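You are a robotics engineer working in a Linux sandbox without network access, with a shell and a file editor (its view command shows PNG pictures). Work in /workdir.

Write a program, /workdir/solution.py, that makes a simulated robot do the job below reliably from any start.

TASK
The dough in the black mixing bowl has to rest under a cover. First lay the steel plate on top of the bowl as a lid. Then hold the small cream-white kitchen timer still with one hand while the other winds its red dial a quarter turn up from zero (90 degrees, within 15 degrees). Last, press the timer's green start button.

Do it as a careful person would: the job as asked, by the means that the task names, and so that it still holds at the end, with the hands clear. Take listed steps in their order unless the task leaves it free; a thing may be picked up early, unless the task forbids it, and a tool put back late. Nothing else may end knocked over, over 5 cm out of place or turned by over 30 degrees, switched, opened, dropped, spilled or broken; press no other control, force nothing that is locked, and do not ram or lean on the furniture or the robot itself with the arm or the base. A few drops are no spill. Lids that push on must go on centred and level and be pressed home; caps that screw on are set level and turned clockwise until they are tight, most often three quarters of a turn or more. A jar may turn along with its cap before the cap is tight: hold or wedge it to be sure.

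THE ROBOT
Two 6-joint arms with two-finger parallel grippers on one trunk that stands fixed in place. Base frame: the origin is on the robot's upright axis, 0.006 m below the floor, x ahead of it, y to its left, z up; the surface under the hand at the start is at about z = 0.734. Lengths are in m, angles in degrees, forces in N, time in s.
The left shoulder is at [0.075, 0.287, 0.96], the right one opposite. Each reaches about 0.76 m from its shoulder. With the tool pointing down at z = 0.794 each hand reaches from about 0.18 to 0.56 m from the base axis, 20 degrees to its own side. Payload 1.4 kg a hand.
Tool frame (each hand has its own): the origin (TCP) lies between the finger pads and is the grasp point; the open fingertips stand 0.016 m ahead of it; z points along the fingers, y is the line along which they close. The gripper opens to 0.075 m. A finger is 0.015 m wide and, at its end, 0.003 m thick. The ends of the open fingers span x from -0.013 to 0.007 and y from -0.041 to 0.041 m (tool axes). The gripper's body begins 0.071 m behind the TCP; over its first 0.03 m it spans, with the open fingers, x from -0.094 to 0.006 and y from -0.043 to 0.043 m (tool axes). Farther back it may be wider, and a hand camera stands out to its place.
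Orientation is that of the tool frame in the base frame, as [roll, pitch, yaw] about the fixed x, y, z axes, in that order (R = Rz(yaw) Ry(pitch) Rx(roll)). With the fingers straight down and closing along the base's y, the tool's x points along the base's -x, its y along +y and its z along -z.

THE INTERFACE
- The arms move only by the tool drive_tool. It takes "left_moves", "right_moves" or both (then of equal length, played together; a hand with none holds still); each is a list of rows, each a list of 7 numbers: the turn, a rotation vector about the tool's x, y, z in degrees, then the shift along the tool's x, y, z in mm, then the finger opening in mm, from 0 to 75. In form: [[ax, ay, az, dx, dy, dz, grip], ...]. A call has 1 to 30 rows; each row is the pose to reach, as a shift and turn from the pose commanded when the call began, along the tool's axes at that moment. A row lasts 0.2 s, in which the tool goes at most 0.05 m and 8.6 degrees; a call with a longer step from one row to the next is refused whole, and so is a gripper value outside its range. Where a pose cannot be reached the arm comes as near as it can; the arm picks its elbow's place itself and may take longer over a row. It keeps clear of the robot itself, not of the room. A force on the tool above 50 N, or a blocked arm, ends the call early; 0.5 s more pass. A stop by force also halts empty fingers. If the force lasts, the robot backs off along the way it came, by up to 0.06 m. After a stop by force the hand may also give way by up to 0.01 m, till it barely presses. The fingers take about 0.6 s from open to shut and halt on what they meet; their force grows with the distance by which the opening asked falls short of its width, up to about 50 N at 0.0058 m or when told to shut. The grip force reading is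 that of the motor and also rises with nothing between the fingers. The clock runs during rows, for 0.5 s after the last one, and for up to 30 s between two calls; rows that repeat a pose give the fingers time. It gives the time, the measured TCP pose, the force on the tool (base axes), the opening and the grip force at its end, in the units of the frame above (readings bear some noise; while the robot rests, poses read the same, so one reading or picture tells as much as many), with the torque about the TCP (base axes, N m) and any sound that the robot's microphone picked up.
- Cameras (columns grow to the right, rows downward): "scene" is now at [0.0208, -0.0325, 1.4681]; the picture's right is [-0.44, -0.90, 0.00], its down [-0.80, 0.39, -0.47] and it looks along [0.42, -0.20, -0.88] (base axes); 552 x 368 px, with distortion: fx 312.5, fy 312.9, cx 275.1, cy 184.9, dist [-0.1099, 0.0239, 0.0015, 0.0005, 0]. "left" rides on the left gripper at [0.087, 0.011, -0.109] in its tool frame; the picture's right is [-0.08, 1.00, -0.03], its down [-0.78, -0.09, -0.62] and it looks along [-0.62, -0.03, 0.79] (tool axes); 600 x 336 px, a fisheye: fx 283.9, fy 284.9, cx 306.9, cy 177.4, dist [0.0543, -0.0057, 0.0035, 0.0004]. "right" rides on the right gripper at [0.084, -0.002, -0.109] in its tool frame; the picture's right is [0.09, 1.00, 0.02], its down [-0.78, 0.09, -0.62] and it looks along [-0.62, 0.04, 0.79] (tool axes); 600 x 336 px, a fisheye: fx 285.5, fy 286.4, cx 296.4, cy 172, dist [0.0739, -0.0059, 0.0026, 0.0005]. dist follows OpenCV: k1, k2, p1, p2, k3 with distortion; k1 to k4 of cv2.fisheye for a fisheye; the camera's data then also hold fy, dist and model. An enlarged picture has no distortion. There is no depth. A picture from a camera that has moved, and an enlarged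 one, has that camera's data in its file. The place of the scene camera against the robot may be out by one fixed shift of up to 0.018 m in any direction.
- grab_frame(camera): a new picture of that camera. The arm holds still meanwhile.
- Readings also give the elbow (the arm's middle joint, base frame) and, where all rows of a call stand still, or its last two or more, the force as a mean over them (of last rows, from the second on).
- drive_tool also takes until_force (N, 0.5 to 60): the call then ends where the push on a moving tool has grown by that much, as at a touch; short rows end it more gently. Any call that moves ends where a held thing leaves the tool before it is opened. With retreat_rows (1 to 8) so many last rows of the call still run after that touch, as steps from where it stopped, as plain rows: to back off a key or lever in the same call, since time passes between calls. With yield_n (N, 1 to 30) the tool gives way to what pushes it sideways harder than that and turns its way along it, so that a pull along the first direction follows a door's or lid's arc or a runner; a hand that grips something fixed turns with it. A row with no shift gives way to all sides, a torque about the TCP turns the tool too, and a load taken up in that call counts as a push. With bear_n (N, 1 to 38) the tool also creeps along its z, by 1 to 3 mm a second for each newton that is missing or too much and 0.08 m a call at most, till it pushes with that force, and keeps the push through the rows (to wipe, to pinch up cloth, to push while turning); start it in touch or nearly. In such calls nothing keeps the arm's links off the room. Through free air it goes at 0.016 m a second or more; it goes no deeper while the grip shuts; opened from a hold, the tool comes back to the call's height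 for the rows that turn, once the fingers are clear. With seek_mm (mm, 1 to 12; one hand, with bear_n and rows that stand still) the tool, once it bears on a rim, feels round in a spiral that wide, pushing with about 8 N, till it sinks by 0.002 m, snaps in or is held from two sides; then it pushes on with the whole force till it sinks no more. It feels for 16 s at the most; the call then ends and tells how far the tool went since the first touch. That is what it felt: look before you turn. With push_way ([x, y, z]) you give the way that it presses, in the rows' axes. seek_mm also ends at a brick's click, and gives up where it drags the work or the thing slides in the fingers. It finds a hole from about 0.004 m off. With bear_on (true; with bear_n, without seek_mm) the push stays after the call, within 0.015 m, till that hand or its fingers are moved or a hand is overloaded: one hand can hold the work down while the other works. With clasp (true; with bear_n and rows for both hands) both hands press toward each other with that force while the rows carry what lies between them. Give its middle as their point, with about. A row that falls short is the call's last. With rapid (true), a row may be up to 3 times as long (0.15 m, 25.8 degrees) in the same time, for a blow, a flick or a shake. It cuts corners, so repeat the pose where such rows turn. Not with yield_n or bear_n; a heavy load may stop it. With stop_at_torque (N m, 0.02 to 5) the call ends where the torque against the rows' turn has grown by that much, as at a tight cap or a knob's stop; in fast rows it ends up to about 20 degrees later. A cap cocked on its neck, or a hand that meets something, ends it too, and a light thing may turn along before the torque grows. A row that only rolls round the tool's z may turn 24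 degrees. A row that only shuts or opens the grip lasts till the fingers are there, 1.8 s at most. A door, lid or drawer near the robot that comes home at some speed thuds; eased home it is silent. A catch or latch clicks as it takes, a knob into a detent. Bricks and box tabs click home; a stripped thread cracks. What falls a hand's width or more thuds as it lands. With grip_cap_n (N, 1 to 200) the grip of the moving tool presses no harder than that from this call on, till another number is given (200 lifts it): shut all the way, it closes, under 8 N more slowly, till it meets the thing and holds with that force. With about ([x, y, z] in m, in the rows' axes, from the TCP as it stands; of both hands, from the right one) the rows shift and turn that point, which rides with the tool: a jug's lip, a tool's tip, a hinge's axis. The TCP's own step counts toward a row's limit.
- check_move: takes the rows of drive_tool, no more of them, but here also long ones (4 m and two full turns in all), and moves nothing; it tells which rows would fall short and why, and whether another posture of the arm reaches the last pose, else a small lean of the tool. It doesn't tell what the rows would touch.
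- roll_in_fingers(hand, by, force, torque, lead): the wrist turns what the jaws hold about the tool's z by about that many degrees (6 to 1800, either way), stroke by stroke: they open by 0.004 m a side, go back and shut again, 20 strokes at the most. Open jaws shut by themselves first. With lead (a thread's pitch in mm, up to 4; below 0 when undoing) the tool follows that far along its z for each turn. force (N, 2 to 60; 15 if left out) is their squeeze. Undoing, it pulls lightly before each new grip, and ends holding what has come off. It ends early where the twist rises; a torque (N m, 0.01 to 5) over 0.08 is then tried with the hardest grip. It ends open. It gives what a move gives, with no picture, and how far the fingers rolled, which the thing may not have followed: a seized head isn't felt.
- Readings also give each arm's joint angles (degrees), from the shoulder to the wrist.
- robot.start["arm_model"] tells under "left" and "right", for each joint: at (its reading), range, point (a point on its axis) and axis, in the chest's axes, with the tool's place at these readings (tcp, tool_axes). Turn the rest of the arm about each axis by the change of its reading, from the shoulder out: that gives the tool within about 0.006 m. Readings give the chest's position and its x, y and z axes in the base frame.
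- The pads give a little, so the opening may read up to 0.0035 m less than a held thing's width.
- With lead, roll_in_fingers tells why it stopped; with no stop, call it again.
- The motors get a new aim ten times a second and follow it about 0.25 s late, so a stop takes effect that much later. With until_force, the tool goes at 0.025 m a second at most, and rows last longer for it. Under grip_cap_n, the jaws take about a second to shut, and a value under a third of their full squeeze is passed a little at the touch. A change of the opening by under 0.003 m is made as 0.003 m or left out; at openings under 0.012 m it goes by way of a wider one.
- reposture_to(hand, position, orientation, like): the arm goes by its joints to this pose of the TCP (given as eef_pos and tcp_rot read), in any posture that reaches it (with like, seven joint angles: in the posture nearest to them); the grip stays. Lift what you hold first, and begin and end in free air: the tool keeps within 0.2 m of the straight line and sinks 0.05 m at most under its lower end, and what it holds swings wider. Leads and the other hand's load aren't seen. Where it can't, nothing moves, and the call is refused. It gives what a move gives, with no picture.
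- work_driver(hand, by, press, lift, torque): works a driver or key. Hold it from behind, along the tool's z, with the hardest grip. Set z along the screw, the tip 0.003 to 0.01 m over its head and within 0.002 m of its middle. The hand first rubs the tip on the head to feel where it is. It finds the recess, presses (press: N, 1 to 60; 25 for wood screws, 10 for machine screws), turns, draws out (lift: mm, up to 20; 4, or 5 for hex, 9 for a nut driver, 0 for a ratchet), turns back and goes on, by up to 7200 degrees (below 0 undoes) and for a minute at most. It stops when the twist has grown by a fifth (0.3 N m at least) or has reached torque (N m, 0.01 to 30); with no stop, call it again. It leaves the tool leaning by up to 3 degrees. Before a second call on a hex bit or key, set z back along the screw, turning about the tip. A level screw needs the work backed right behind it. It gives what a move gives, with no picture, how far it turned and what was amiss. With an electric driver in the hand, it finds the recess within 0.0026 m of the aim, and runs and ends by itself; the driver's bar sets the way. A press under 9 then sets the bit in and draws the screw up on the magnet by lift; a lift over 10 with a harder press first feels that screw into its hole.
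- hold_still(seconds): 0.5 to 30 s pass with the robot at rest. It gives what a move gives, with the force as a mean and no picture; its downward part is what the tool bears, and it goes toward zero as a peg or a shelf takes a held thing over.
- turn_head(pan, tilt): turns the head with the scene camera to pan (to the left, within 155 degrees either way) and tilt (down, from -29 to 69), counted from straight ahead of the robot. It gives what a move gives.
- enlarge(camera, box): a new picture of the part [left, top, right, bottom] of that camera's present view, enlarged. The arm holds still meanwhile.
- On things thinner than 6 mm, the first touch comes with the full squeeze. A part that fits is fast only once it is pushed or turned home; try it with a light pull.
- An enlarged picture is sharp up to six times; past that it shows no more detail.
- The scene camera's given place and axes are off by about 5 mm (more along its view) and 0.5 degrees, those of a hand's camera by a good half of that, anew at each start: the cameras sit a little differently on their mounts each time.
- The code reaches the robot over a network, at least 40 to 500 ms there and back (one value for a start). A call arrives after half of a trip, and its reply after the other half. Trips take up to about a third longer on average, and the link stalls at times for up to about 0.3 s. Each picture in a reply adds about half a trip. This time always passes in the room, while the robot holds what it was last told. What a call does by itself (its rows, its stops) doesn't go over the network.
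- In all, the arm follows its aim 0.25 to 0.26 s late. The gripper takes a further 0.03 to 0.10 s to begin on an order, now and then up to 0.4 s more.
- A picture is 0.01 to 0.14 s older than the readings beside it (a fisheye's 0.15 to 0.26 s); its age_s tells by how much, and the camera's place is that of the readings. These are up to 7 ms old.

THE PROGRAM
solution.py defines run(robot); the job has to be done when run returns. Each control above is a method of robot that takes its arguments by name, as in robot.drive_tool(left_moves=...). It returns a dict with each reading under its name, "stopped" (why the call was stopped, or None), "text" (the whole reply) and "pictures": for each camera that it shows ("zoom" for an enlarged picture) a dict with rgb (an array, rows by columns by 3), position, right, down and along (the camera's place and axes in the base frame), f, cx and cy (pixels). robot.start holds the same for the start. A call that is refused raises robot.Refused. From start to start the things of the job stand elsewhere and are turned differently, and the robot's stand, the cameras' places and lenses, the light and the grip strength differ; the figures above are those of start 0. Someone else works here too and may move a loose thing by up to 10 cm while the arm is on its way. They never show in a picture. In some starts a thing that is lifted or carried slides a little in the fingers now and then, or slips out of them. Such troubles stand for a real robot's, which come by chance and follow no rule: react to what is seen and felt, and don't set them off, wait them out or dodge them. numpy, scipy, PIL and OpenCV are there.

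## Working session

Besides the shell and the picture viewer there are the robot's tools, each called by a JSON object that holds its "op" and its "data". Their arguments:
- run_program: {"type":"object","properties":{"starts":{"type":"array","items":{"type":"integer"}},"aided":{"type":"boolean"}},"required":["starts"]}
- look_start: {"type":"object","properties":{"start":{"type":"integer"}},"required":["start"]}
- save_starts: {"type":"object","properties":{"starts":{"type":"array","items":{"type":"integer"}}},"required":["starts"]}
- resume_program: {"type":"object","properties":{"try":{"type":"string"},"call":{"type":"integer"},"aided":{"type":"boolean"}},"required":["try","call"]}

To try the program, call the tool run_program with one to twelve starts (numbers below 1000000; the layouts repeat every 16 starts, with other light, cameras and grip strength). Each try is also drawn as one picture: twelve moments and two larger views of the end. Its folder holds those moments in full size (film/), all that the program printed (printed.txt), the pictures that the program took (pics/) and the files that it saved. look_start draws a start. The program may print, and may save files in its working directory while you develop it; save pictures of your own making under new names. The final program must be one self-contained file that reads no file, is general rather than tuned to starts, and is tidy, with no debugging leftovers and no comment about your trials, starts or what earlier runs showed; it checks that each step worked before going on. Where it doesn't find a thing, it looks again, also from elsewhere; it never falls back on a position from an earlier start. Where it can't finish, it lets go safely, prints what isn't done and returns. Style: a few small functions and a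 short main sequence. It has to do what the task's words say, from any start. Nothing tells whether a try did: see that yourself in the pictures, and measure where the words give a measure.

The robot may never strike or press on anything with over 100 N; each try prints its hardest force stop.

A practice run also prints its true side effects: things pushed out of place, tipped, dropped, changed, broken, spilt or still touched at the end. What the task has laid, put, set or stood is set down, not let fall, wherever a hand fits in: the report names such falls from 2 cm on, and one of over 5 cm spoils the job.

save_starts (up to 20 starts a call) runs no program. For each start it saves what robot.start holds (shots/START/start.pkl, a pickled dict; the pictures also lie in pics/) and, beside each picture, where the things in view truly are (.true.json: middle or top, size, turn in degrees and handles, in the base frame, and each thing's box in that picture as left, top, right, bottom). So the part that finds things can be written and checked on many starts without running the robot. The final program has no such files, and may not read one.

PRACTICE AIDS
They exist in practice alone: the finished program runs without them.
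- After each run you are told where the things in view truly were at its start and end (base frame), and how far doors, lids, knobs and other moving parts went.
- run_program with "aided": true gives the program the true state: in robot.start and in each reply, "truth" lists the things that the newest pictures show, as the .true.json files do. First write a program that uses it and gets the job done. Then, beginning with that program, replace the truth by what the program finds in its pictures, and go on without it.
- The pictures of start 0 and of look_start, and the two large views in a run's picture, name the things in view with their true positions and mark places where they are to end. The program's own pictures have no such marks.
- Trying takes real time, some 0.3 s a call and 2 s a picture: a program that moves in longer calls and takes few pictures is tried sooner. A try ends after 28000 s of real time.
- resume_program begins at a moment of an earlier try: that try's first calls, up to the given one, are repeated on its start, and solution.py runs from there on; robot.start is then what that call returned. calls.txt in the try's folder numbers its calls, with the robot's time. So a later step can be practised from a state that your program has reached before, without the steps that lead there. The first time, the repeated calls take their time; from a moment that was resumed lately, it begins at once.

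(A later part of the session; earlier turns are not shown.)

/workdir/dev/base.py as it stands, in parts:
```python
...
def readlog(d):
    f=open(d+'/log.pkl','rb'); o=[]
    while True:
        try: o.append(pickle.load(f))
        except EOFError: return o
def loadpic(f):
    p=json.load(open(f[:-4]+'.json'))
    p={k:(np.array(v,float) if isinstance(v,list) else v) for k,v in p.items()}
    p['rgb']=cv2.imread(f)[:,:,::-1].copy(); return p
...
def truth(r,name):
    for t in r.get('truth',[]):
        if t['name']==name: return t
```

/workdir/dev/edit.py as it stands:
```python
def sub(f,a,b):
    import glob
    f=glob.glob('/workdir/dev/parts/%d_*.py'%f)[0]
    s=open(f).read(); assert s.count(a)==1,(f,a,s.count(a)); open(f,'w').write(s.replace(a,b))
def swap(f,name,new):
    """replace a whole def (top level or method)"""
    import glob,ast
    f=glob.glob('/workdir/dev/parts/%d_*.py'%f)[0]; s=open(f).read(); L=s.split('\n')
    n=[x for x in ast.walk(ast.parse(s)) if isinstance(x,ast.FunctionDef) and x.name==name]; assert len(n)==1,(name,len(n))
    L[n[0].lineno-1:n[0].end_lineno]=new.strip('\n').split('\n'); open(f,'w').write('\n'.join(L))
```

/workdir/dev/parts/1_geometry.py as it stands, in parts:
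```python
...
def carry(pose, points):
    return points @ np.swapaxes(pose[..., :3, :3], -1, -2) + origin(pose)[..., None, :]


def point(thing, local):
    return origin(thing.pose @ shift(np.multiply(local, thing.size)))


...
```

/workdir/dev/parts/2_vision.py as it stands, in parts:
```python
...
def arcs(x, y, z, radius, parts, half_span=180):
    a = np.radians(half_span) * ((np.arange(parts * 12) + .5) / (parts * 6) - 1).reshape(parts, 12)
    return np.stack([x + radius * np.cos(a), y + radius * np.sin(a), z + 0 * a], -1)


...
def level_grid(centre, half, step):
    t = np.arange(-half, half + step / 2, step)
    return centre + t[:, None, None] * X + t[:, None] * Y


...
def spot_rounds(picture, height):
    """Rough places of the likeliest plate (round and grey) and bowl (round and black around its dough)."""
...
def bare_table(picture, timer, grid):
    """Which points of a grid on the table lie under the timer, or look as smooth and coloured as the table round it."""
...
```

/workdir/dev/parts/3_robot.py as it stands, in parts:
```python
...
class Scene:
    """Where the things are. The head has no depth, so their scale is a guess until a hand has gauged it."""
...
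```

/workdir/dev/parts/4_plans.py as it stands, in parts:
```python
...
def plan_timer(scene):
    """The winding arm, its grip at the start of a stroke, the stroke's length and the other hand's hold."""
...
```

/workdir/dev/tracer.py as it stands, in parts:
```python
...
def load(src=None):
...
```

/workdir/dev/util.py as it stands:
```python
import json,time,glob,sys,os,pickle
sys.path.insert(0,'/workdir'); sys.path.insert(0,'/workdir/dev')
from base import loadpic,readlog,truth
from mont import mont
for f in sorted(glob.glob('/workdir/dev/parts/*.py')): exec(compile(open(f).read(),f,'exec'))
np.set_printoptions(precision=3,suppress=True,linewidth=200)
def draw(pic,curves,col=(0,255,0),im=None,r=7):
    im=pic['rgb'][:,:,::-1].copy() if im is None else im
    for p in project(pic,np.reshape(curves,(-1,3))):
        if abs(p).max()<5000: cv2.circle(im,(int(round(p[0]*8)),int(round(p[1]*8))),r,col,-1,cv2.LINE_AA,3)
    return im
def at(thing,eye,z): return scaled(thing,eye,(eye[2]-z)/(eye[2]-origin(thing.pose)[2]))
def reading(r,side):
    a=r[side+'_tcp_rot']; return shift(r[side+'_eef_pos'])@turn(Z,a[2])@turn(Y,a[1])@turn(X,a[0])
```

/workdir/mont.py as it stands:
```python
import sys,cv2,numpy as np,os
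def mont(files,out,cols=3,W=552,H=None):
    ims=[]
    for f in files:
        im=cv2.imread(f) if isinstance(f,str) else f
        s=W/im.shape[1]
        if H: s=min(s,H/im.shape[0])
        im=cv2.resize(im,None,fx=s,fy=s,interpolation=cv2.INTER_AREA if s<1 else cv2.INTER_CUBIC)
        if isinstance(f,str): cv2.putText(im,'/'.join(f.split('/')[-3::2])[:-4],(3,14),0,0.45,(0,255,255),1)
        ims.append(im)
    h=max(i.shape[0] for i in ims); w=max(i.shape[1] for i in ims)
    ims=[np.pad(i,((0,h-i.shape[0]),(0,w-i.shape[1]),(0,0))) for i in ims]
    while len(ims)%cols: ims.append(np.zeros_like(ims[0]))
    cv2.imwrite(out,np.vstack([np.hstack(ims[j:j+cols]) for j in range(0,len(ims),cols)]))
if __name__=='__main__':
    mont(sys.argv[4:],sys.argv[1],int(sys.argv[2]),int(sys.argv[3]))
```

```bash
cd /workdir
awk '/== bowl_covered True/{p=1} p' runs/012_start9/trace.txt | cut -c1-170 | head -90
```

```text
75 == bowl_covered True
77 fit 15 q 0.68 k 1.09 d [ 3.6  4.2 -8.2] [0.  0.  0.6] tilt 0.0
77 dial 1
77 survey plate [574.2 745.2 905.3] 116.3 bowl [569.9 740.4 881.1] 96.7 timer [275.2 549.2 802.8] 88.9 wound 1 tilt 0.3
77 == dial_wound False
77 plan 1501.29 left 90 az 67 lean 20 az 92 lean 63 [ 71.3  93.5  13.8  11.3  18.  -99.5]
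77 fetch [ 165. -225.    0.]
78    swing l [198.2 568.3 973. ] F [1.  2.5 2.1] w 17.6  
79    fingers l [198.7 568.1 972.5] F [-1.1  0.2  1.2] w 74.9  
80 fit 15 q 0.51 k 1.00 d [ 0.7 -9.7 -1.1] [0.9 1.  1.7] tilt 1.3
80 fit 15 q 0.51 k 1.00 d [ 0.2 -1.5  0.6] [0.9 0.4 2.2] tilt 0.9
80 dial -1
80 learn left [-2.2 16.5  0.3] [-0.8 -0.4 -1.6]
81    reach l [276.7 548.6 860.4] F [-1.   0.5  1.8] w 60.2  
82    reach l [274.1 549.  857.5] F [ 0.2 -1.5  1.9] w 60.2  
83 fit 15 q 0.56 k 1.00 d [-1.8  1.9  1.6] [-0.1 -0.4  0.3] tilt 0.4
83 fit 15 q 0.56 k 1.00 d [-0.5  0.2  2.3] [-0.2 -0.5  0.6] tilt 0.5
83 dial 0
83 learn left [ 1.3 13.7 -1.2] [-0.7  0.1 -1.7]
84    reach l [272.9 550.7 839.8] F [1.2 0.5 1.8] w 47.0  
85    touch l [272.6 549.5 827.9] F [1.4 0.5 1.9] w 47.0  
86    touch l [273.1 550.2 824.7] F [ 1.1 -0.7  2.3] w 47.0  
87    touch l [273.2 550.3 824.5] F [ 0.8 -0.5  2.7] w 47.0  
88    touch l [273.1 550.3 824.3] F [ 0.  -1.1  5.2] w 47.0  
89    touch l [273.  550.5 824. ] F [1.3 0.  8.7] w 47.0  
89 touched [-0.5  0.8  5.2]
90    grip_dial l [273.1 550.3 824.4] F [ 1.2 -0.3  2.5] w 47.0  
91    fingers l [272.8 550.  824.6] F [1.2 0.1 1.3] w 30.7  
92    fingers l [272.8 550.  824.6] F [1.8 0.1 2.1] w 30.7  
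92 == grip_dial None
93    reach l [267.4 544.4 834.2] F [ 0.4 -1.  -3.7] w 30.7  
94    reach l [274.3 551.1 845.7] F [-0.3 -0.7 -2.4] w 30.7  
95    reach l [314.9 497.4 847. ] F [ 3.4  3.4 -1.1] w 30.7  
96    reach l [314.2 494.4 844.9] F [-0.8 -1.6 -1.4] w 30.7  
97    reach l [356.5 436.4 848.2] F [0.1 0.  0. ] w 20.2 {'stopped in row 3 (left': 'the held thing left the tool; the commanded pose is now the '} stopped in row 3 (left
97 !! fetch_timer Miss the left arm stopped: stopped in row 3 (left hand): the held thing left the tool; the commanded pose is now the measured one
98    let_go l [344.6 435.2 901.9] F [ 0.8 -0.4 -2. ] w 20.2  
99    park l [342.  422.  979.6] F [ 0.4 -1.7 -3.2] w 20.2  
100    swing l [  60.6  522.8 1019.3] F [0.5 2.  0.5] w 20.2  
102 fit 15 q 0.69 k 1.10 d [ 1.8 -0.2 -5.8] [0.  0.  3.2] tilt 0.0
102 dial 1
102 survey plate [574.2 745.2 905.3] 116.3 bowl [569.9 740.4 881.1] 96.7 timer [351.3 438.3 803.1] 89.1 wound 1 tilt 0.3
102 == dial_wound False
102 plan 23.70 left 45 az -5 lean 20 az 45 lean 63 [ 65.2  93.9  13.8  10.8 -17.7  99.4]
102 fetch [  90. -120.    0.]
103    swing l [280.7 472.6 973. ] F [-1.8 -0.8  0.5] w 20.2  
104    fingers l [280.1 472.5 972.1] F [-0.3  1.1  1.6] w 74.9  
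105 fit 15 q 0.48 k 1.00 d [ 2.5 -9.8 -4.2] [0.5 0.3 1. ] tilt 0.6
105 fit 15 q 0.48 k 1.00 d [ 2.6 -1.2 -1.3] [0.4 0.7 0.1] tilt 0.8
105 dial 0
105 learn left [-6.  13.3  2.8] [-0.4 -0.7 -0.9]
106    reach l [350.5 436.6 860.5] F [-2.6  0.   1.3] w 59.8  
107 fit 15 q 0.52 k 1.00 d [-4.7 -0.2  2.5] [-0.9 -1.   0.1] tilt 1.3
107 fit 15 q 0.52 k 1.00 d [ 2.7 -0.7 -1.5] [-0.8 -0.9 -0.6] tilt 1.2
107 dial 0
107 learn left [ 2.7 10.  -0.2] [ 0.4  0.3 -1. ]
108    reach l [349.8 437.2 854.1] F [5.7 1.6 0. ] w 59.8  
109    reach l [349.1 439.7 856.5] F [ 2.4 -0.3 -0.7] w 59.8  
110 fit 15 q 0.50 k 1.00 d [-0.   1.4  0.4] [0.6 0.2 0.7] tilt 0.6
110 fit 15 q 0.50 k 1.00 d [0.9 0.5 1.9] [0.8 0.2 0. ] tilt 0.8
110 dial 1
110 learn left [ 1.8 10.8 -0.5] [-0.2  0.1 -1.7]
111    reach l [352.3 441.9 847.3] F [ 0.5 -0.9  2. ] w 46.7  
112    reach l [349.1 439.1 837.7] F [-0.2  0.2  1. ] w 46.7  
113    touch l [349.2 439.  829.2] F [-1.   0.5  2.4] w 46.7  
114    touch l [349.9 439.  827. ] F [-0.3  0.5  2.5] w 46.7  
115    touch l [349.7 438.9 824.2] F [0.5 0.4 2.4] w 46.7  
116    touch l [349.7 439.  823.9] F [-0.6  0.6  4.8] w 46.7  
117    touch l [349.9 439.1 823.6] F [-0.4  1.2  6.9] w 46.7  
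118    touch l [349.9 439.1 823.3] F [-1.3 -0.5  8.9] w 46.7  
118 touched [0.2 0.1 4.2]
119    grip_dial l [349.9 439.  823.8] F [-0.7 -0.3  4.4] w 46.7  
120    fingers l [350.8 439.6 824.1] F [-1.1  0.9  2.1] w 31.0  
121    fingers l [350.8 439.6 824.1] F [-0.9 -0.2  2.4] w 31.0  
121 == grip_dial None
122    reach l [342.6 436.  831.9] F [ 1.1  2.3 -4.5] w 31.0  
123    reach l [352.6 439.4 845.9] F [-0.2  0.9 -3.2] w 31.0  
124    reach l [377.  410.8 850.9] F [-3.8 -0.4 -1.3] w 31.0  
125    reach l [373.2 409.5 844.9] F [0.4 0.8 0.8] w 31.0  
126    reach l [393.1 379.6 842.4] F [-6.2 -0.5 -0.8] w 31.0  
127    reach l [395.5 379.6 843.6] F [-5.9 -0.5 -1.2] w 31.0  
128    reach l [420.3 352.2 844.1] F [-7.9  1.  -0.9] w 31.0  
129    reach l [420.6 349.8 844.6] F [0.1 0.5 0.1] w 31.0  
130    reach l [438.7 318.8 843.7] F [-8.5  1.1 -0.3] w 31.0  
131    touch l [441.8 318.9 836.9] F [-1.1  0.1 -0.2] w 31.0  
132    touch l [443.1 318.8 835.1] F [-1.2  0.6  1.9] w 31.0  
133    touch l [443.9 318.7 833.1] F [-0.2  0.8  1.1] w 31.0  
134    touch l [441.3 318.7 828.5] F [0.4 0.8 2.4] w 31.0  
135    touch l [441.7 318.6 825.9] F [-0.1  0.4  1.8] w 31.0  
136    touch l [441.6 318.9 824.1] F [0.  0.6 1.8] w 31.0  
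```

```bash
cd /workdir && awk '/== bowl_covered True/{p=1} p' runs/012_start0/trace.txt | grep -v "  reach\|  touch\| fit " | cut -c1-150 | head -110
```

```text
95 == bowl_covered True
97 dial -2
97 survey plate [696.5 -76.2 841.7] 105.8 bowl [690.9 -84.2 823.6] 87.6 timer [530.4  18.3 753.7] 79.9 wound -2 tilt 0.6
97 == dial_wound False
97 plan 0.74 right 45 az 40 lean 40 az -70 lean 55 [ -9.8  67.8  69.9   7.  -45.4 -44.8]
98    swing l [488.6 125.3 924.4] F [-5.3 -1.3  0. ] w 74.9  
99    fingers l [488.3 125.2 924. ] F [-4.9 -0.8  0.8] w 74.9  
100 dial -2
100 learn left [ 8.6 -4.3 10.3] [ 2.5  3.7 -0.3]
101    swing r [440.3 -57.9 927.7] F [-1.7 -2.3  0.7] w 17.8  
102    fingers r [440.2 -58.2 927.2] F [0.5 0.3 1.7] w 74.6  
103 dial 2
103 learn right [ 5.5 -4.4  1.2] [-2.3  2.7 -0.5]
105 dial 1
105 learn left [11.3  2.1  0.3] [ 2.6  4.3 -0.5]
108 dial 2
108 learn left [11.5  1.  -2.7] [ 2.4  3.9 -0.3]
109    fingers l [567.9  85.9 799. ] F [ 4.3  0.4 -1.9] w 0.0  
119 touched [ 3.  -1.3  2.4]
120    press l [576.8  68.8 760.6] F [-4.8  1.5 11.1] w 0.0  
120 == hold_timer None
124 dial -1
124 learn right [ 9.7 -4.1 -6.5] [-1.9  2.7 -0.6]
127 dial -1
127 learn right [11.1 -1.3 -4.7] [-3.   4.1 -1.1]
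138 touched [2.1 1.5 3.2]
139    grip_dial r [525.4  13.7 771. ] F [ 0.4  1.7 -1.2] w 43.7  
140    fingers r [525.4  13.7 771. ] F [4.3 2.9 1. ] w 28.1  
141    fingers r [525.4  13.6 770.8] F [1.4 1.  0.2] w 28.1  
141 == grip_dial None
142    turn_dial r [520.5  17.1 771.4] F [-4.  -4.5  0.8] w 28.1 {'heard': 'click, click'} 
142 == turn_dial None 53
143    fingers r [520.3  17.2 771.5] F [-3.  -2.5 -0.1] w 42.0  
144    wind_timer r [514.1  13.  794.7] F [-1.5 -3.4 -3. ] w 42.0  
147 dial 53
147 learn right [10.9 -0.1 -8. ] [-2.1  3.1 -0.6]
149 dial 52
149 learn right [ 9.5 -0.4 -9.6] [-1.9  3.  -0.8]
158 touched [1.8 1.3 0.6]
159    grip_dial r [525.   13.5 768. ] F [-1.  -0.1  1.6] w 43.0  
160    fingers r [524.1  14.  767.9] F [ 0.4 -0.8  0.4] w 28.1  
161    fingers r [524.2  14.  767.9] F [ 0.  -0.1  0.8] w 28.1  
161 == grip_dial None
162    turn_dial r [520.4  18.  767.6] F [-5.5 -4.   0.7] w 28.1 {'heard': 'click'} 
162 == turn_dial None 38
163    fingers r [520.6  17.8 768.1] F [ 0.5  0.4 -0.4] w 42.0 {'heard': 'click'} 
164    wind_timer r [516.3  13.8 790.6] F [-2.6 -3.8 -1.5] w 42.0  
167 dial 93
167 learn right [11.6 -0.1 -6.2] [-2.   3.6 -0.7]
168    fingers r [523.4  12.7 810.8] F [ 0.6  0.9 -1.3] w 74.9  
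169    let_go r [494.9 -12.2 857.6] F [ 2.9  3.2 -1.3] w 74.9  
170    let_go l [574.7  66.  765.2] F [-7.2  1.   3.9] w 0.0  
171    let_go l [554.6 114.2 777.7] F [ 6.7 -0.2 -4. ] w 0.0  
172    park l [547.9 111.5 976.1] F [-0.2 -1.1 -2.5] w 0.0  
173    swing l [  61.3  522.1 1018.6] F [0.1 3.8 2.2] w 0.0  
174    park r [490.4  -8.6 972.8] F [-0.1 -0.2 -3.1] w 74.9  
175    swing r [  61.3 -522.8 1019.4] F [-0.9 -4.6  1.6] w 74.9  
177 dial 90
177 survey plate [696.5 -76.2 841.7] 105.8 bowl [690.9 -84.2 823.6] 87.6 timer [521.5  25.6 754. ] 80.3 wound 90 tilt 0.6
177 == dial_wound True
179 dial 88
179 survey plate [696.5 -76.2 841.7] 105.8 bowl [690.9 -84.2 823.6] 87.6 timer [521.5  25.7 754. ] 80.3 wound 88 tilt 0.6
183 == timer_running False
184    swing l [461.4  86.4 927. ] F [-1.8  1.7  0.2] w 0.0  
185    fingers l [461.   85.8 926.6] F [2.4 0.1 1.3] w 74.9  
186 dial 92
186 learn left [13.9  1.1  7.4] [ 3.7  4.5 -1.2]
189 dial 89
189 learn left [13.  -1.5 -6.7] [3.8 3.4 0.1]
192 dial 89
192 learn left [11.8  1.3 -9.5] [ 2.9  3.5 -0.5]
193    fingers l [551.8  23.7 813.6] F [-0.3  0.8 -1.9] w 0.0  
205 touched [ 2.9 -2.3 -2.5]
205 == press_start None
206    let_go l [515.1  49.5 794.5] F [ 6.4 -3.9 -3. ] w 0.0  
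207    park l [510.3  42.3 975. ] F [ 2.9 -1.6 -2. ] w 0.0  
208    swing l [  60.8  522.3 1018.8] F [0.5 4.4 2.9] w 0.0  
210 dial 90
210 survey plate [696.5 -76.2 841.7] 105.8 bowl [690.9 -84.2 823.6] 87.6 timer [508.3  32.8 754. ] 80.4 wound 90 tilt 0.6
214 == timer_running True
```

```bash
cd /workdir/dev && cat > moves.py <<'E'
# jumps of the true places in aided runs
import sys,glob; from base import *
for d in sorted(sum([glob.glob('/workdir/runs/'+a+'*') for a in sys.argv[1:]],[])):
    last={}
    for n,name,kw,r in readlog(d):
        for k in 'steel plate','kitchen timer','mixing bowl':
            t=truth(r,k)
            if t and name in('start','grab_frame','enlarge','drive_tool'):
                c=np.array(t['centre'])
                if k in last and np.linalg.norm(c-last[k][0])>.012 and abs(c[2]-last[k][0][2])<.002 and abs(c[2]-last[k][3])<.003: print(d[14:],k,last[k][1],n,((c-last[k][0])*1000).round(),round(np.linalg.norm(c-last[k][0])*1000),last[k][2],t.get('turn_deg',t.get('turned',t.get('yaw'))))
                last[k]=c,n,t.get('turn_deg',t.get('turned',t.get('yaw'))),last[k][3] if k in last else c[2]
print(t)
E
python moves.py 007 008 009 010 012; cd ..; head -34 runs/012_start5/trace.txt | cut -c1-150; head -30 runs/012_start9/trace.txt | cut -c1-150
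```

```text
007_start2 steel plate 12 13 [29. 20.  0.] 35 -97.0 -97.0
007_start2 steel plate 13 14 [19. 13.  0.] 23 -97.0 -97.0
007_start2 steel plate 14 15 [12.  8.  0.] 14 -97.0 -97.0
007_start4 kitchen timer 18 19 [  2. -18.   0.] 18 9.0 8.0
007_start4 kitchen timer 19 20 [  5. -34.   0.] 34 8.0 6.0
007_start9 steel plate 11 12 [-44.  25.   0.] 51 -85.0 -85.0
010_start14 steel plate 23 24 [13.  6.  1.] 14 106.0 114.0
010_start5 steel plate 14 15 [ 8. 60.  0.] 61 100.0 100.0
012_start0 steel plate 12 13 [-30.  78.   0.] 84 -153.0 -153.0
012_start0 kitchen timer 170 171 [-8. 13.  0.] 15 -10.0 -2.0
012_start0 kitchen timer 205 206 [-15.   9.   0.] 17 -2.0 -3.0
012_start5 steel plate 25 26 [12. -1.  0.] 12 100.0 92.0
{'name': 'mixing bowl', 'centre': [0.559, 0.72, 0.837], 'size': [0.189, 0.189, 0.095], 'yaw': -44.0, 'tilt': 0, 'foot_top_z': [0.79, 0.885]}
0    __init__ l [321.5  97.4 948.5] F [ 0.4  0.2 -0.3] w 75.0  
0 fit 8 q 0.68 k 1.00 d [ 0.8 -1.2  0.6] [0. 0. 0.] tilt 179.5
0    __init__ r [ 354.2 -225.6  947.4] F [-0.5  0.1 -0.2] w 75.0  
0 fit 8 q 0.61 k 1.00 d [-3.4  3.2 -2. ] [ 0. -0. -0.] tilt 179.2
1    park l [321.7  98.  978.6] F [-3.1  2.3 -2.5] w 75.0  
2    swing l [  59.2  523.3 1019.3] F [0.5 3.  1.5] w 75.0  
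3    park r [ 352.  -226.2  974.9] F [-1.5  0.5 -4.1] w 75.0  
4    swing r [  60.2 -522.7 1019.3] F [ 0.  -3.4  2.7] w 75.0  
8 fit 26 q 0.78 k 1.00 d [-0.1 -3.9 -5. ] [0. 0. 0.] tilt 0.0
9 fit 5 q 0.83 k 1.00 d [ 1.9 -7.5 -5.5] [ 0.  0. -0.] tilt 0.0
9 wall [44.7 55.2 67.8 72.5]
10 fit 15 q 0.71 k 0.96 d [  3.9  -1.5 -11.6] [0.  0.  0.7] tilt 0.0
10 dial -1
10 survey plate [ 394.  -242.4  762.9] 108.9 bowl [678.3 -72.1 834.2] 89.7 timer [364.1  65.1 760.5] 88.8 wound -1 tilt 0.0
10 == bowl_covered False
10 take left 0.53 [-43.3  62.3  76.3  20.7 -36.7 -73.1] lean 41
10 take right 0.13 [-25.   29.2 130.4  16.4  29.8   7.8] lean 30
10 take right 0.13 [-25.   29.2 130.4  16.4  29.8   7.8] lean 30
11    swing r [ 257.7 -343.7  980.1] F [ 2.6 -3.5  2.2] w 75.0  
12 fit 26 q 0.74 k 1.00 d [ -3.1  17.8 -12.3] [3.5 4.  0. ] tilt 5.3
12 rescale 1.005 table 0.736 plate 0.219 timer 0.0892
12 learn right [-22.8   3.6  11.9] [-3.5 -4.  -0. ]
12 take right 0.21 [-25.   31.8 126.7  19.2  29.9   4.5] lean 30
13    take_plate r [ 288.6 -358.9  837.8] F [-1.8  0.4  0.5] w 75.0  
14 fit 26 q 0.62 k 1.00 d [-0.4 -0.8 -1.3] [0.6 1.  0. ] tilt 1.2
14 rescale 0.998 table 0.738 plate 0.218 timer 0.0890
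14 learn right [-26.9   7.4  14.5] [-4.1 -5.1 -0. ]
14 take right 0.22 [-24.9  31.4 127.   19.4  29.9   4.6] lean 30
15    reach r [ 321.1 -349.4  797.9] F [-3.1  1.7  1.8] w 49.8  
16 fit 26 q 0.52 k 1.00 d [ 1.3  0.6 -1.8] [0. 0. 0.] tilt 0.0
16 rescale 1.003 table 0.736 plate 0.219 timer 0.0893
16 learn right [-27.8   5.8  14.6] [-4.1 -5.1 -0. ]
17    reach r [ 335.6 -347.3  783. ] F [-4.6  2.4  2.1] w 25.7  
18    touch r [ 340.9 -343.3  773.4] F [-0.4 -1.   1.5] w 25.7  
0    __init__ l [ 268.9  354.2 1007.1] F [-0.2 -0.1 -0.8] w 74.9  
0 fit 8 q 0.59 k 1.00 d [ 4.3  3.4 -6.8] [0. 0. 0.] tilt 179.7
0    __init__ r [ 397.2 -301.7  884.3] F [-0.8 -0.3 -0.2] w 74.9  
0 fit 8 q 0.66 k 1.00 d [-0.1 -4.8 -1. ] [ 0.  0. -0.] tilt 179.6
1    swing l [  59.9  519.4 1018.3] F [-0.4 -1.3 -1.8] w 74.9  
2    park r [ 371.6 -302.   974.7] F [-2.8 -0.2 -3.8] w 74.9  
3    swing r [  59.9 -524.2 1019.7] F [ 0.6 -4.5  1.1] w 74.9  
7 fit 25 q 0.77 k 1.00 d [  7.6  -1.9 -10. ] [ 0.  0. -0.] tilt 0.0
8 fit 5 q 0.48 k 1.00 d [ 54.2  52.9 -66.2] [ 0.  0. -0.] tilt 0.0
15 fit 25 q 0.77 k 1.00 d [ 6.2 -3.9 -9.9] [ 0.5  0.2 -0. ] tilt 0.6
16 fit 5 q 0.34 k 1.00 d [ 42.8  67.3 -61.1] [0. 0. 0.] tilt 0.0
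23 fit 24 q 0.78 k 1.00 d [-57.9 -35.5  97.3] [ 0.6  0.2 -0. ] tilt 0.6
24 fit 5 q 0.83 k 1.00 d [-6.4  3.5 -2.6] [ 0.  0. -0.] tilt 0.0
24 wall [27.1 31.3 41.8 48.5]
25 fit 15 q 0.68 k 1.07 d [  5.8  17.1 -23.4] [0.  0.  0.7] tilt 0.0
25 dial 0
25 survey plate [528.1 428.9 766. ] 122.7 bowl [600.2 777.3 847.1] 102.0 timer [289.5 576.2 764.1] 93.9 wound 0 tilt 0.6
25 == bowl_covered False
25 take left 0.56 [ 38.6  37.4 114.7  10.5 -24.4 -36.2] lean 30
25 take right 1569562047.26 [ 57.7  95.1  13.8  26.2  10.9 125.3] lean 46
25 take left 0.56 [ 38.6  37.4 114.7  10.5 -24.4 -36.2] lean 30
26    swing l [347.1 424.5 982.5] F [1.  1.9 2.8] w 74.9  
27 fit 26 q 0.78 k 1.00 d [-11.3 -21.1  20.4] [-0.6 -1.  -0. ] tilt 0.8
27 rescale 0.963 table 0.768 plate 0.236 timer 0.0903
27 learn left [7.7 5.9 0.9] [0.6 1.  0. ]
27 take left 0.35 [ 37.5  27.9 122.9  10.  -23.1 -40.5] lean 30
28    take_plate l [346.9 425.1 874. ] F [ 0.  -0.2  3.6] w 74.9  
29 fit 25 q 0.64 k 1.00 d [0.5 1.8 5.3] [-0.2  0.4 -0. ] tilt 0.7
29 rescale 0.986 table 0.778 plate 0.233 timer 0.0891
29 learn left [ 2.2 -0.8  1.5] [0.8 0.6 0. ]
```

```bash
cd /workdir && tail -22 runs/012_start9/trace.txt | head -8 | cut -c1-170; ls runs/012_start9/pics | grep scene.png | tr '\n' ' '; ls runs/012_start9/*.pkl | tr '\n' ' '; cd dev; cat >> util.py <<'E'
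def state(f):
    sc,hs=pickle.load(open(f,'rb')); s=Scene(None); vars(s).update({k:(Thing(*v) if k in('plate','bowl','timer') else v) for k,v in sc.items()}); return s
E
cat > t12.py <<'E'
from util import *
import re
fs=sorted(glob.glob('/workdir/runs/012_start9/state*.pkl'),key=lambda f:int(re.findall(r'\d+',f)[-1]))
ims=[]
for f in fs[2],fs[-1]:
    s=state(f); g=level_grid(point(s.timer,CASE-TIMER_HEIGHT*Z),.6,.005); b=bare_table(s.view,s.timer,g); g=g[::3,::3]; b=ndimage.minimum_filter(b,3)[::3,::3]
    ims+=[draw(s.view,g[b],r=4)]
    print(plan_timer(s)[0])
for f in sorted(glob.glob('/workdir/runs/012_start9/pics/*scene.png'))[1:4:2]:
    p=loadpic(f); a,b=spot_rounds(p,.78); ims.append(draw(p,[carry(t.pose,arcs(0,0,0,t.size,4)) for t in(a,b)],r=4))
mont(ims,'../pics/a.png',2,800)
E
python t12.py
```

```text
146 == dial_wound False
146 plan 2.73 left 45 az -25 lean 20 az 45 lean 63 [52.1 94.5 13.8  8.9 -6.5 93.3]
146 fetch [  0. -15.   0.]
146 !! fetch_timer Miss there is no place where both hands reach the timer
148 fit 15 q 0.70 k 1.10 d [ 5.7 -0.  -9.3] [0.  0.  2.9] tilt 0.0
148 dial 0
148 survey plate [574.2 745.2 905.3] 116.3 bowl [569.9 740.4 881.1] 96.7 timer [446.5 317.4 803. ] 88.7 wound 0 tilt 0.3
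148 == dial_wound False
000_scene.png 005_scene.png 007_scene.png 011_scene.png 013_scene.png 015_scene.png 019_scene.png 021_scene.png 023_scene.png 084_scene.png 088_scene.png 118_scene.png 165_scene.png 167_scene.png 169_scene.png 171_scene.png 173_scene.png runs/012_start9/log.pkl runs/012_start9/state102.pkl runs/012_start9/state144.pkl runs/012_start9/state146.pkl runs/012_start9/state148.pkl runs/012_start9/state150.pkl runs/012_start9/state152.pkl runs/012_start9/state25.pkl runs/012_start9/state74.pkl runs/012_start9/state77.pkl 1501.2883273855625
2.6026710447769403Traceback (most recent call last):
  File "/workdir/dev/t12.py", line 10, in <module>
    p=loadpic(f); a,b=spot_rounds(p,.78); ims.append(draw(p,[carry(t.pose,arcs(0,0,0,t.size,4)) for t in(a,b)],r=4))
                                                                   ^^^^^^
AttributeError: 'NoneType' object has no attribute 'pose'
```

View /workdir/pics/a.png

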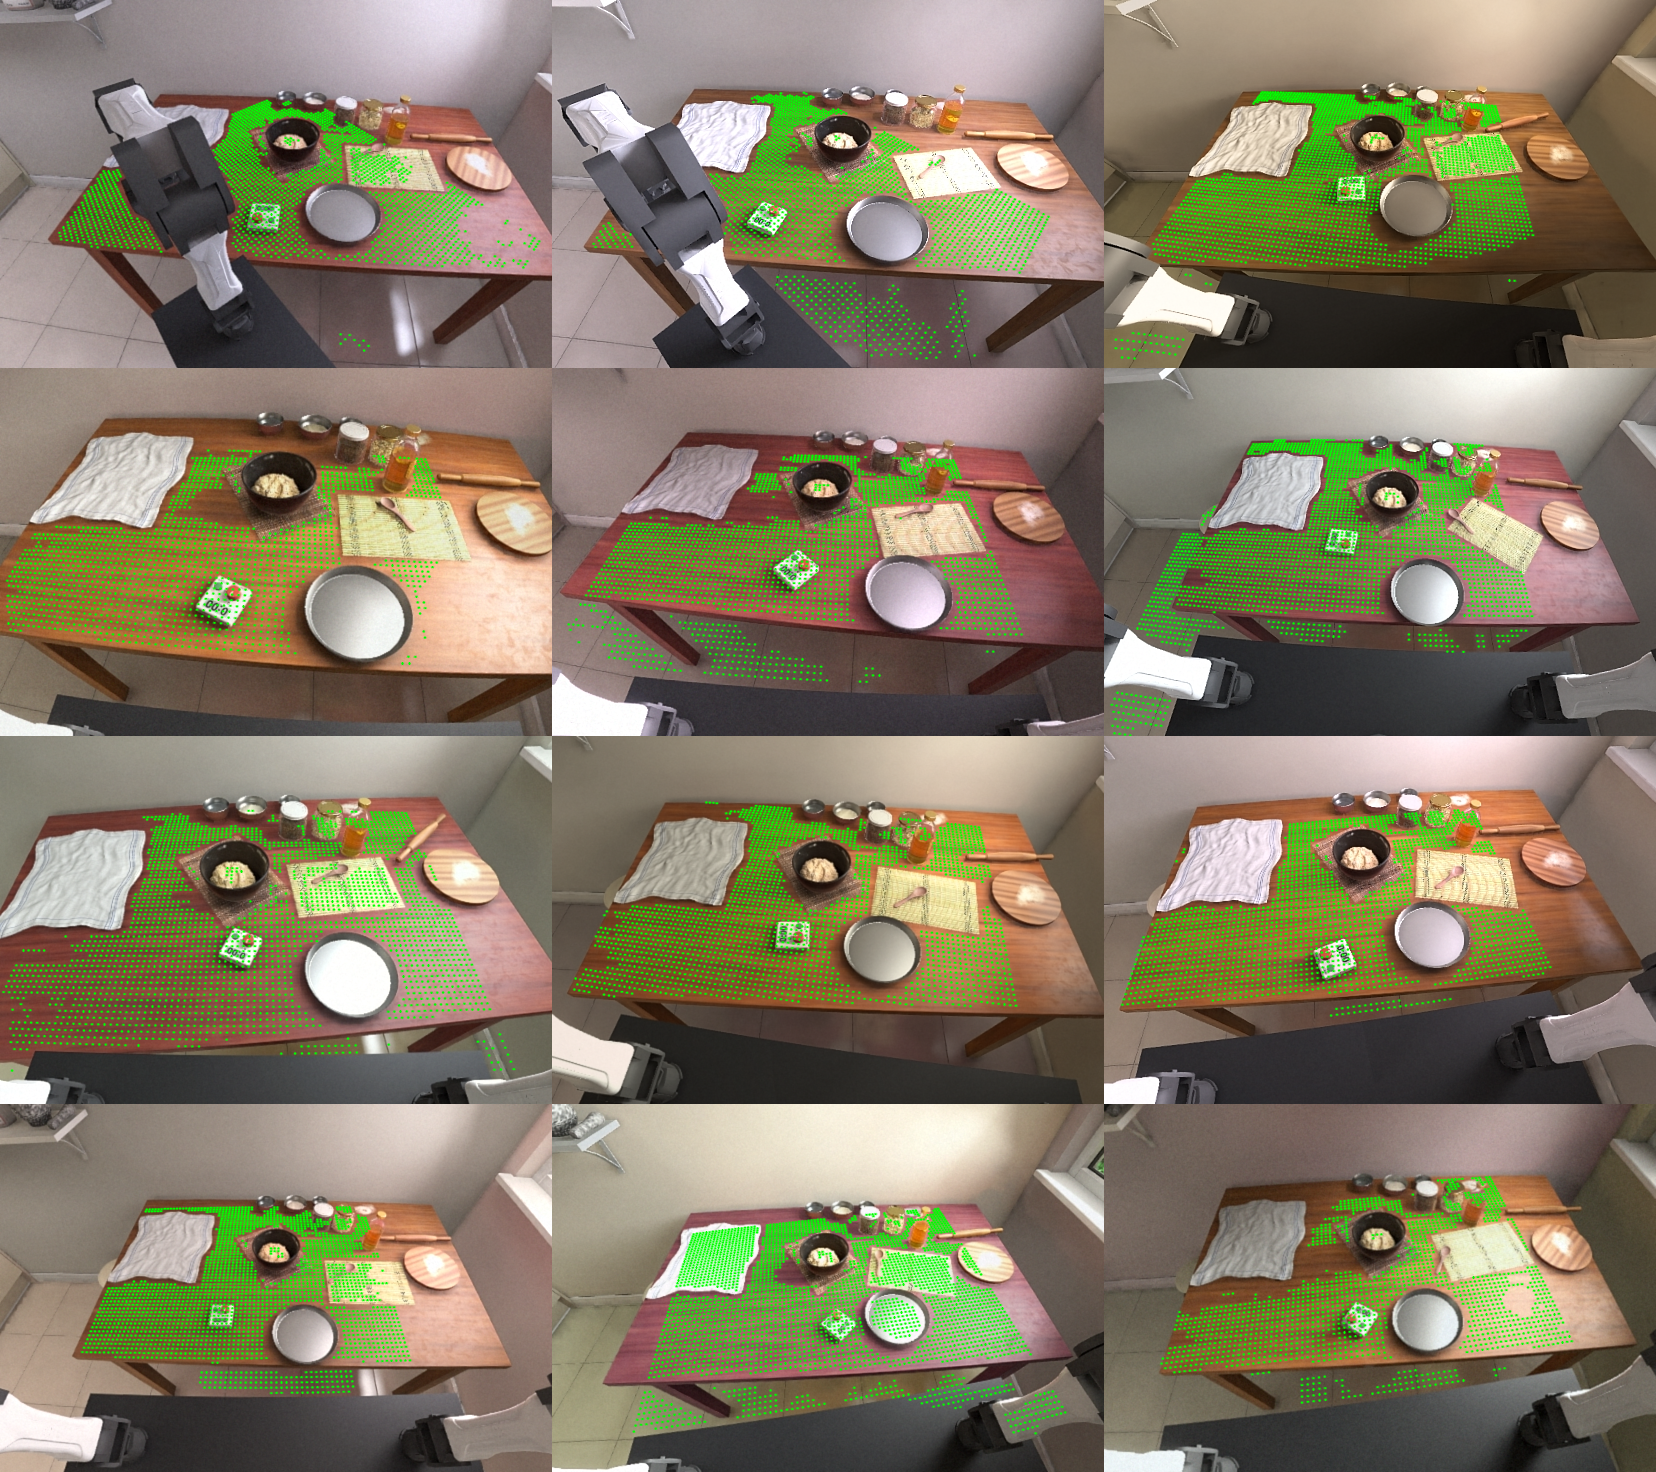

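```bash
cd /workdir/dev && rm ../pics/a.png; sed -i "s/\[1:4:2\]/[1:5:3]/; s/spot_rounds(p,.78);/spot_rounds(p,.78); print(b and (origin(b.pose),b.size));/; s/for t in(a,b)\]/for t in(a,b) if t]/" t12.py && sed -i 's/2,800/2,640/' t12.py && python t12.py && ls ../pics/a.png
```

```text
1501.2883273855625
2.6026710447769403
(array([0.599, 0.812, 0.78 ]), np.float64(0.07400000000000001))
(array([0.6  , 0.782, 0.78 ]), np.float64(0.08600000000000002))
../pics/a.png
```

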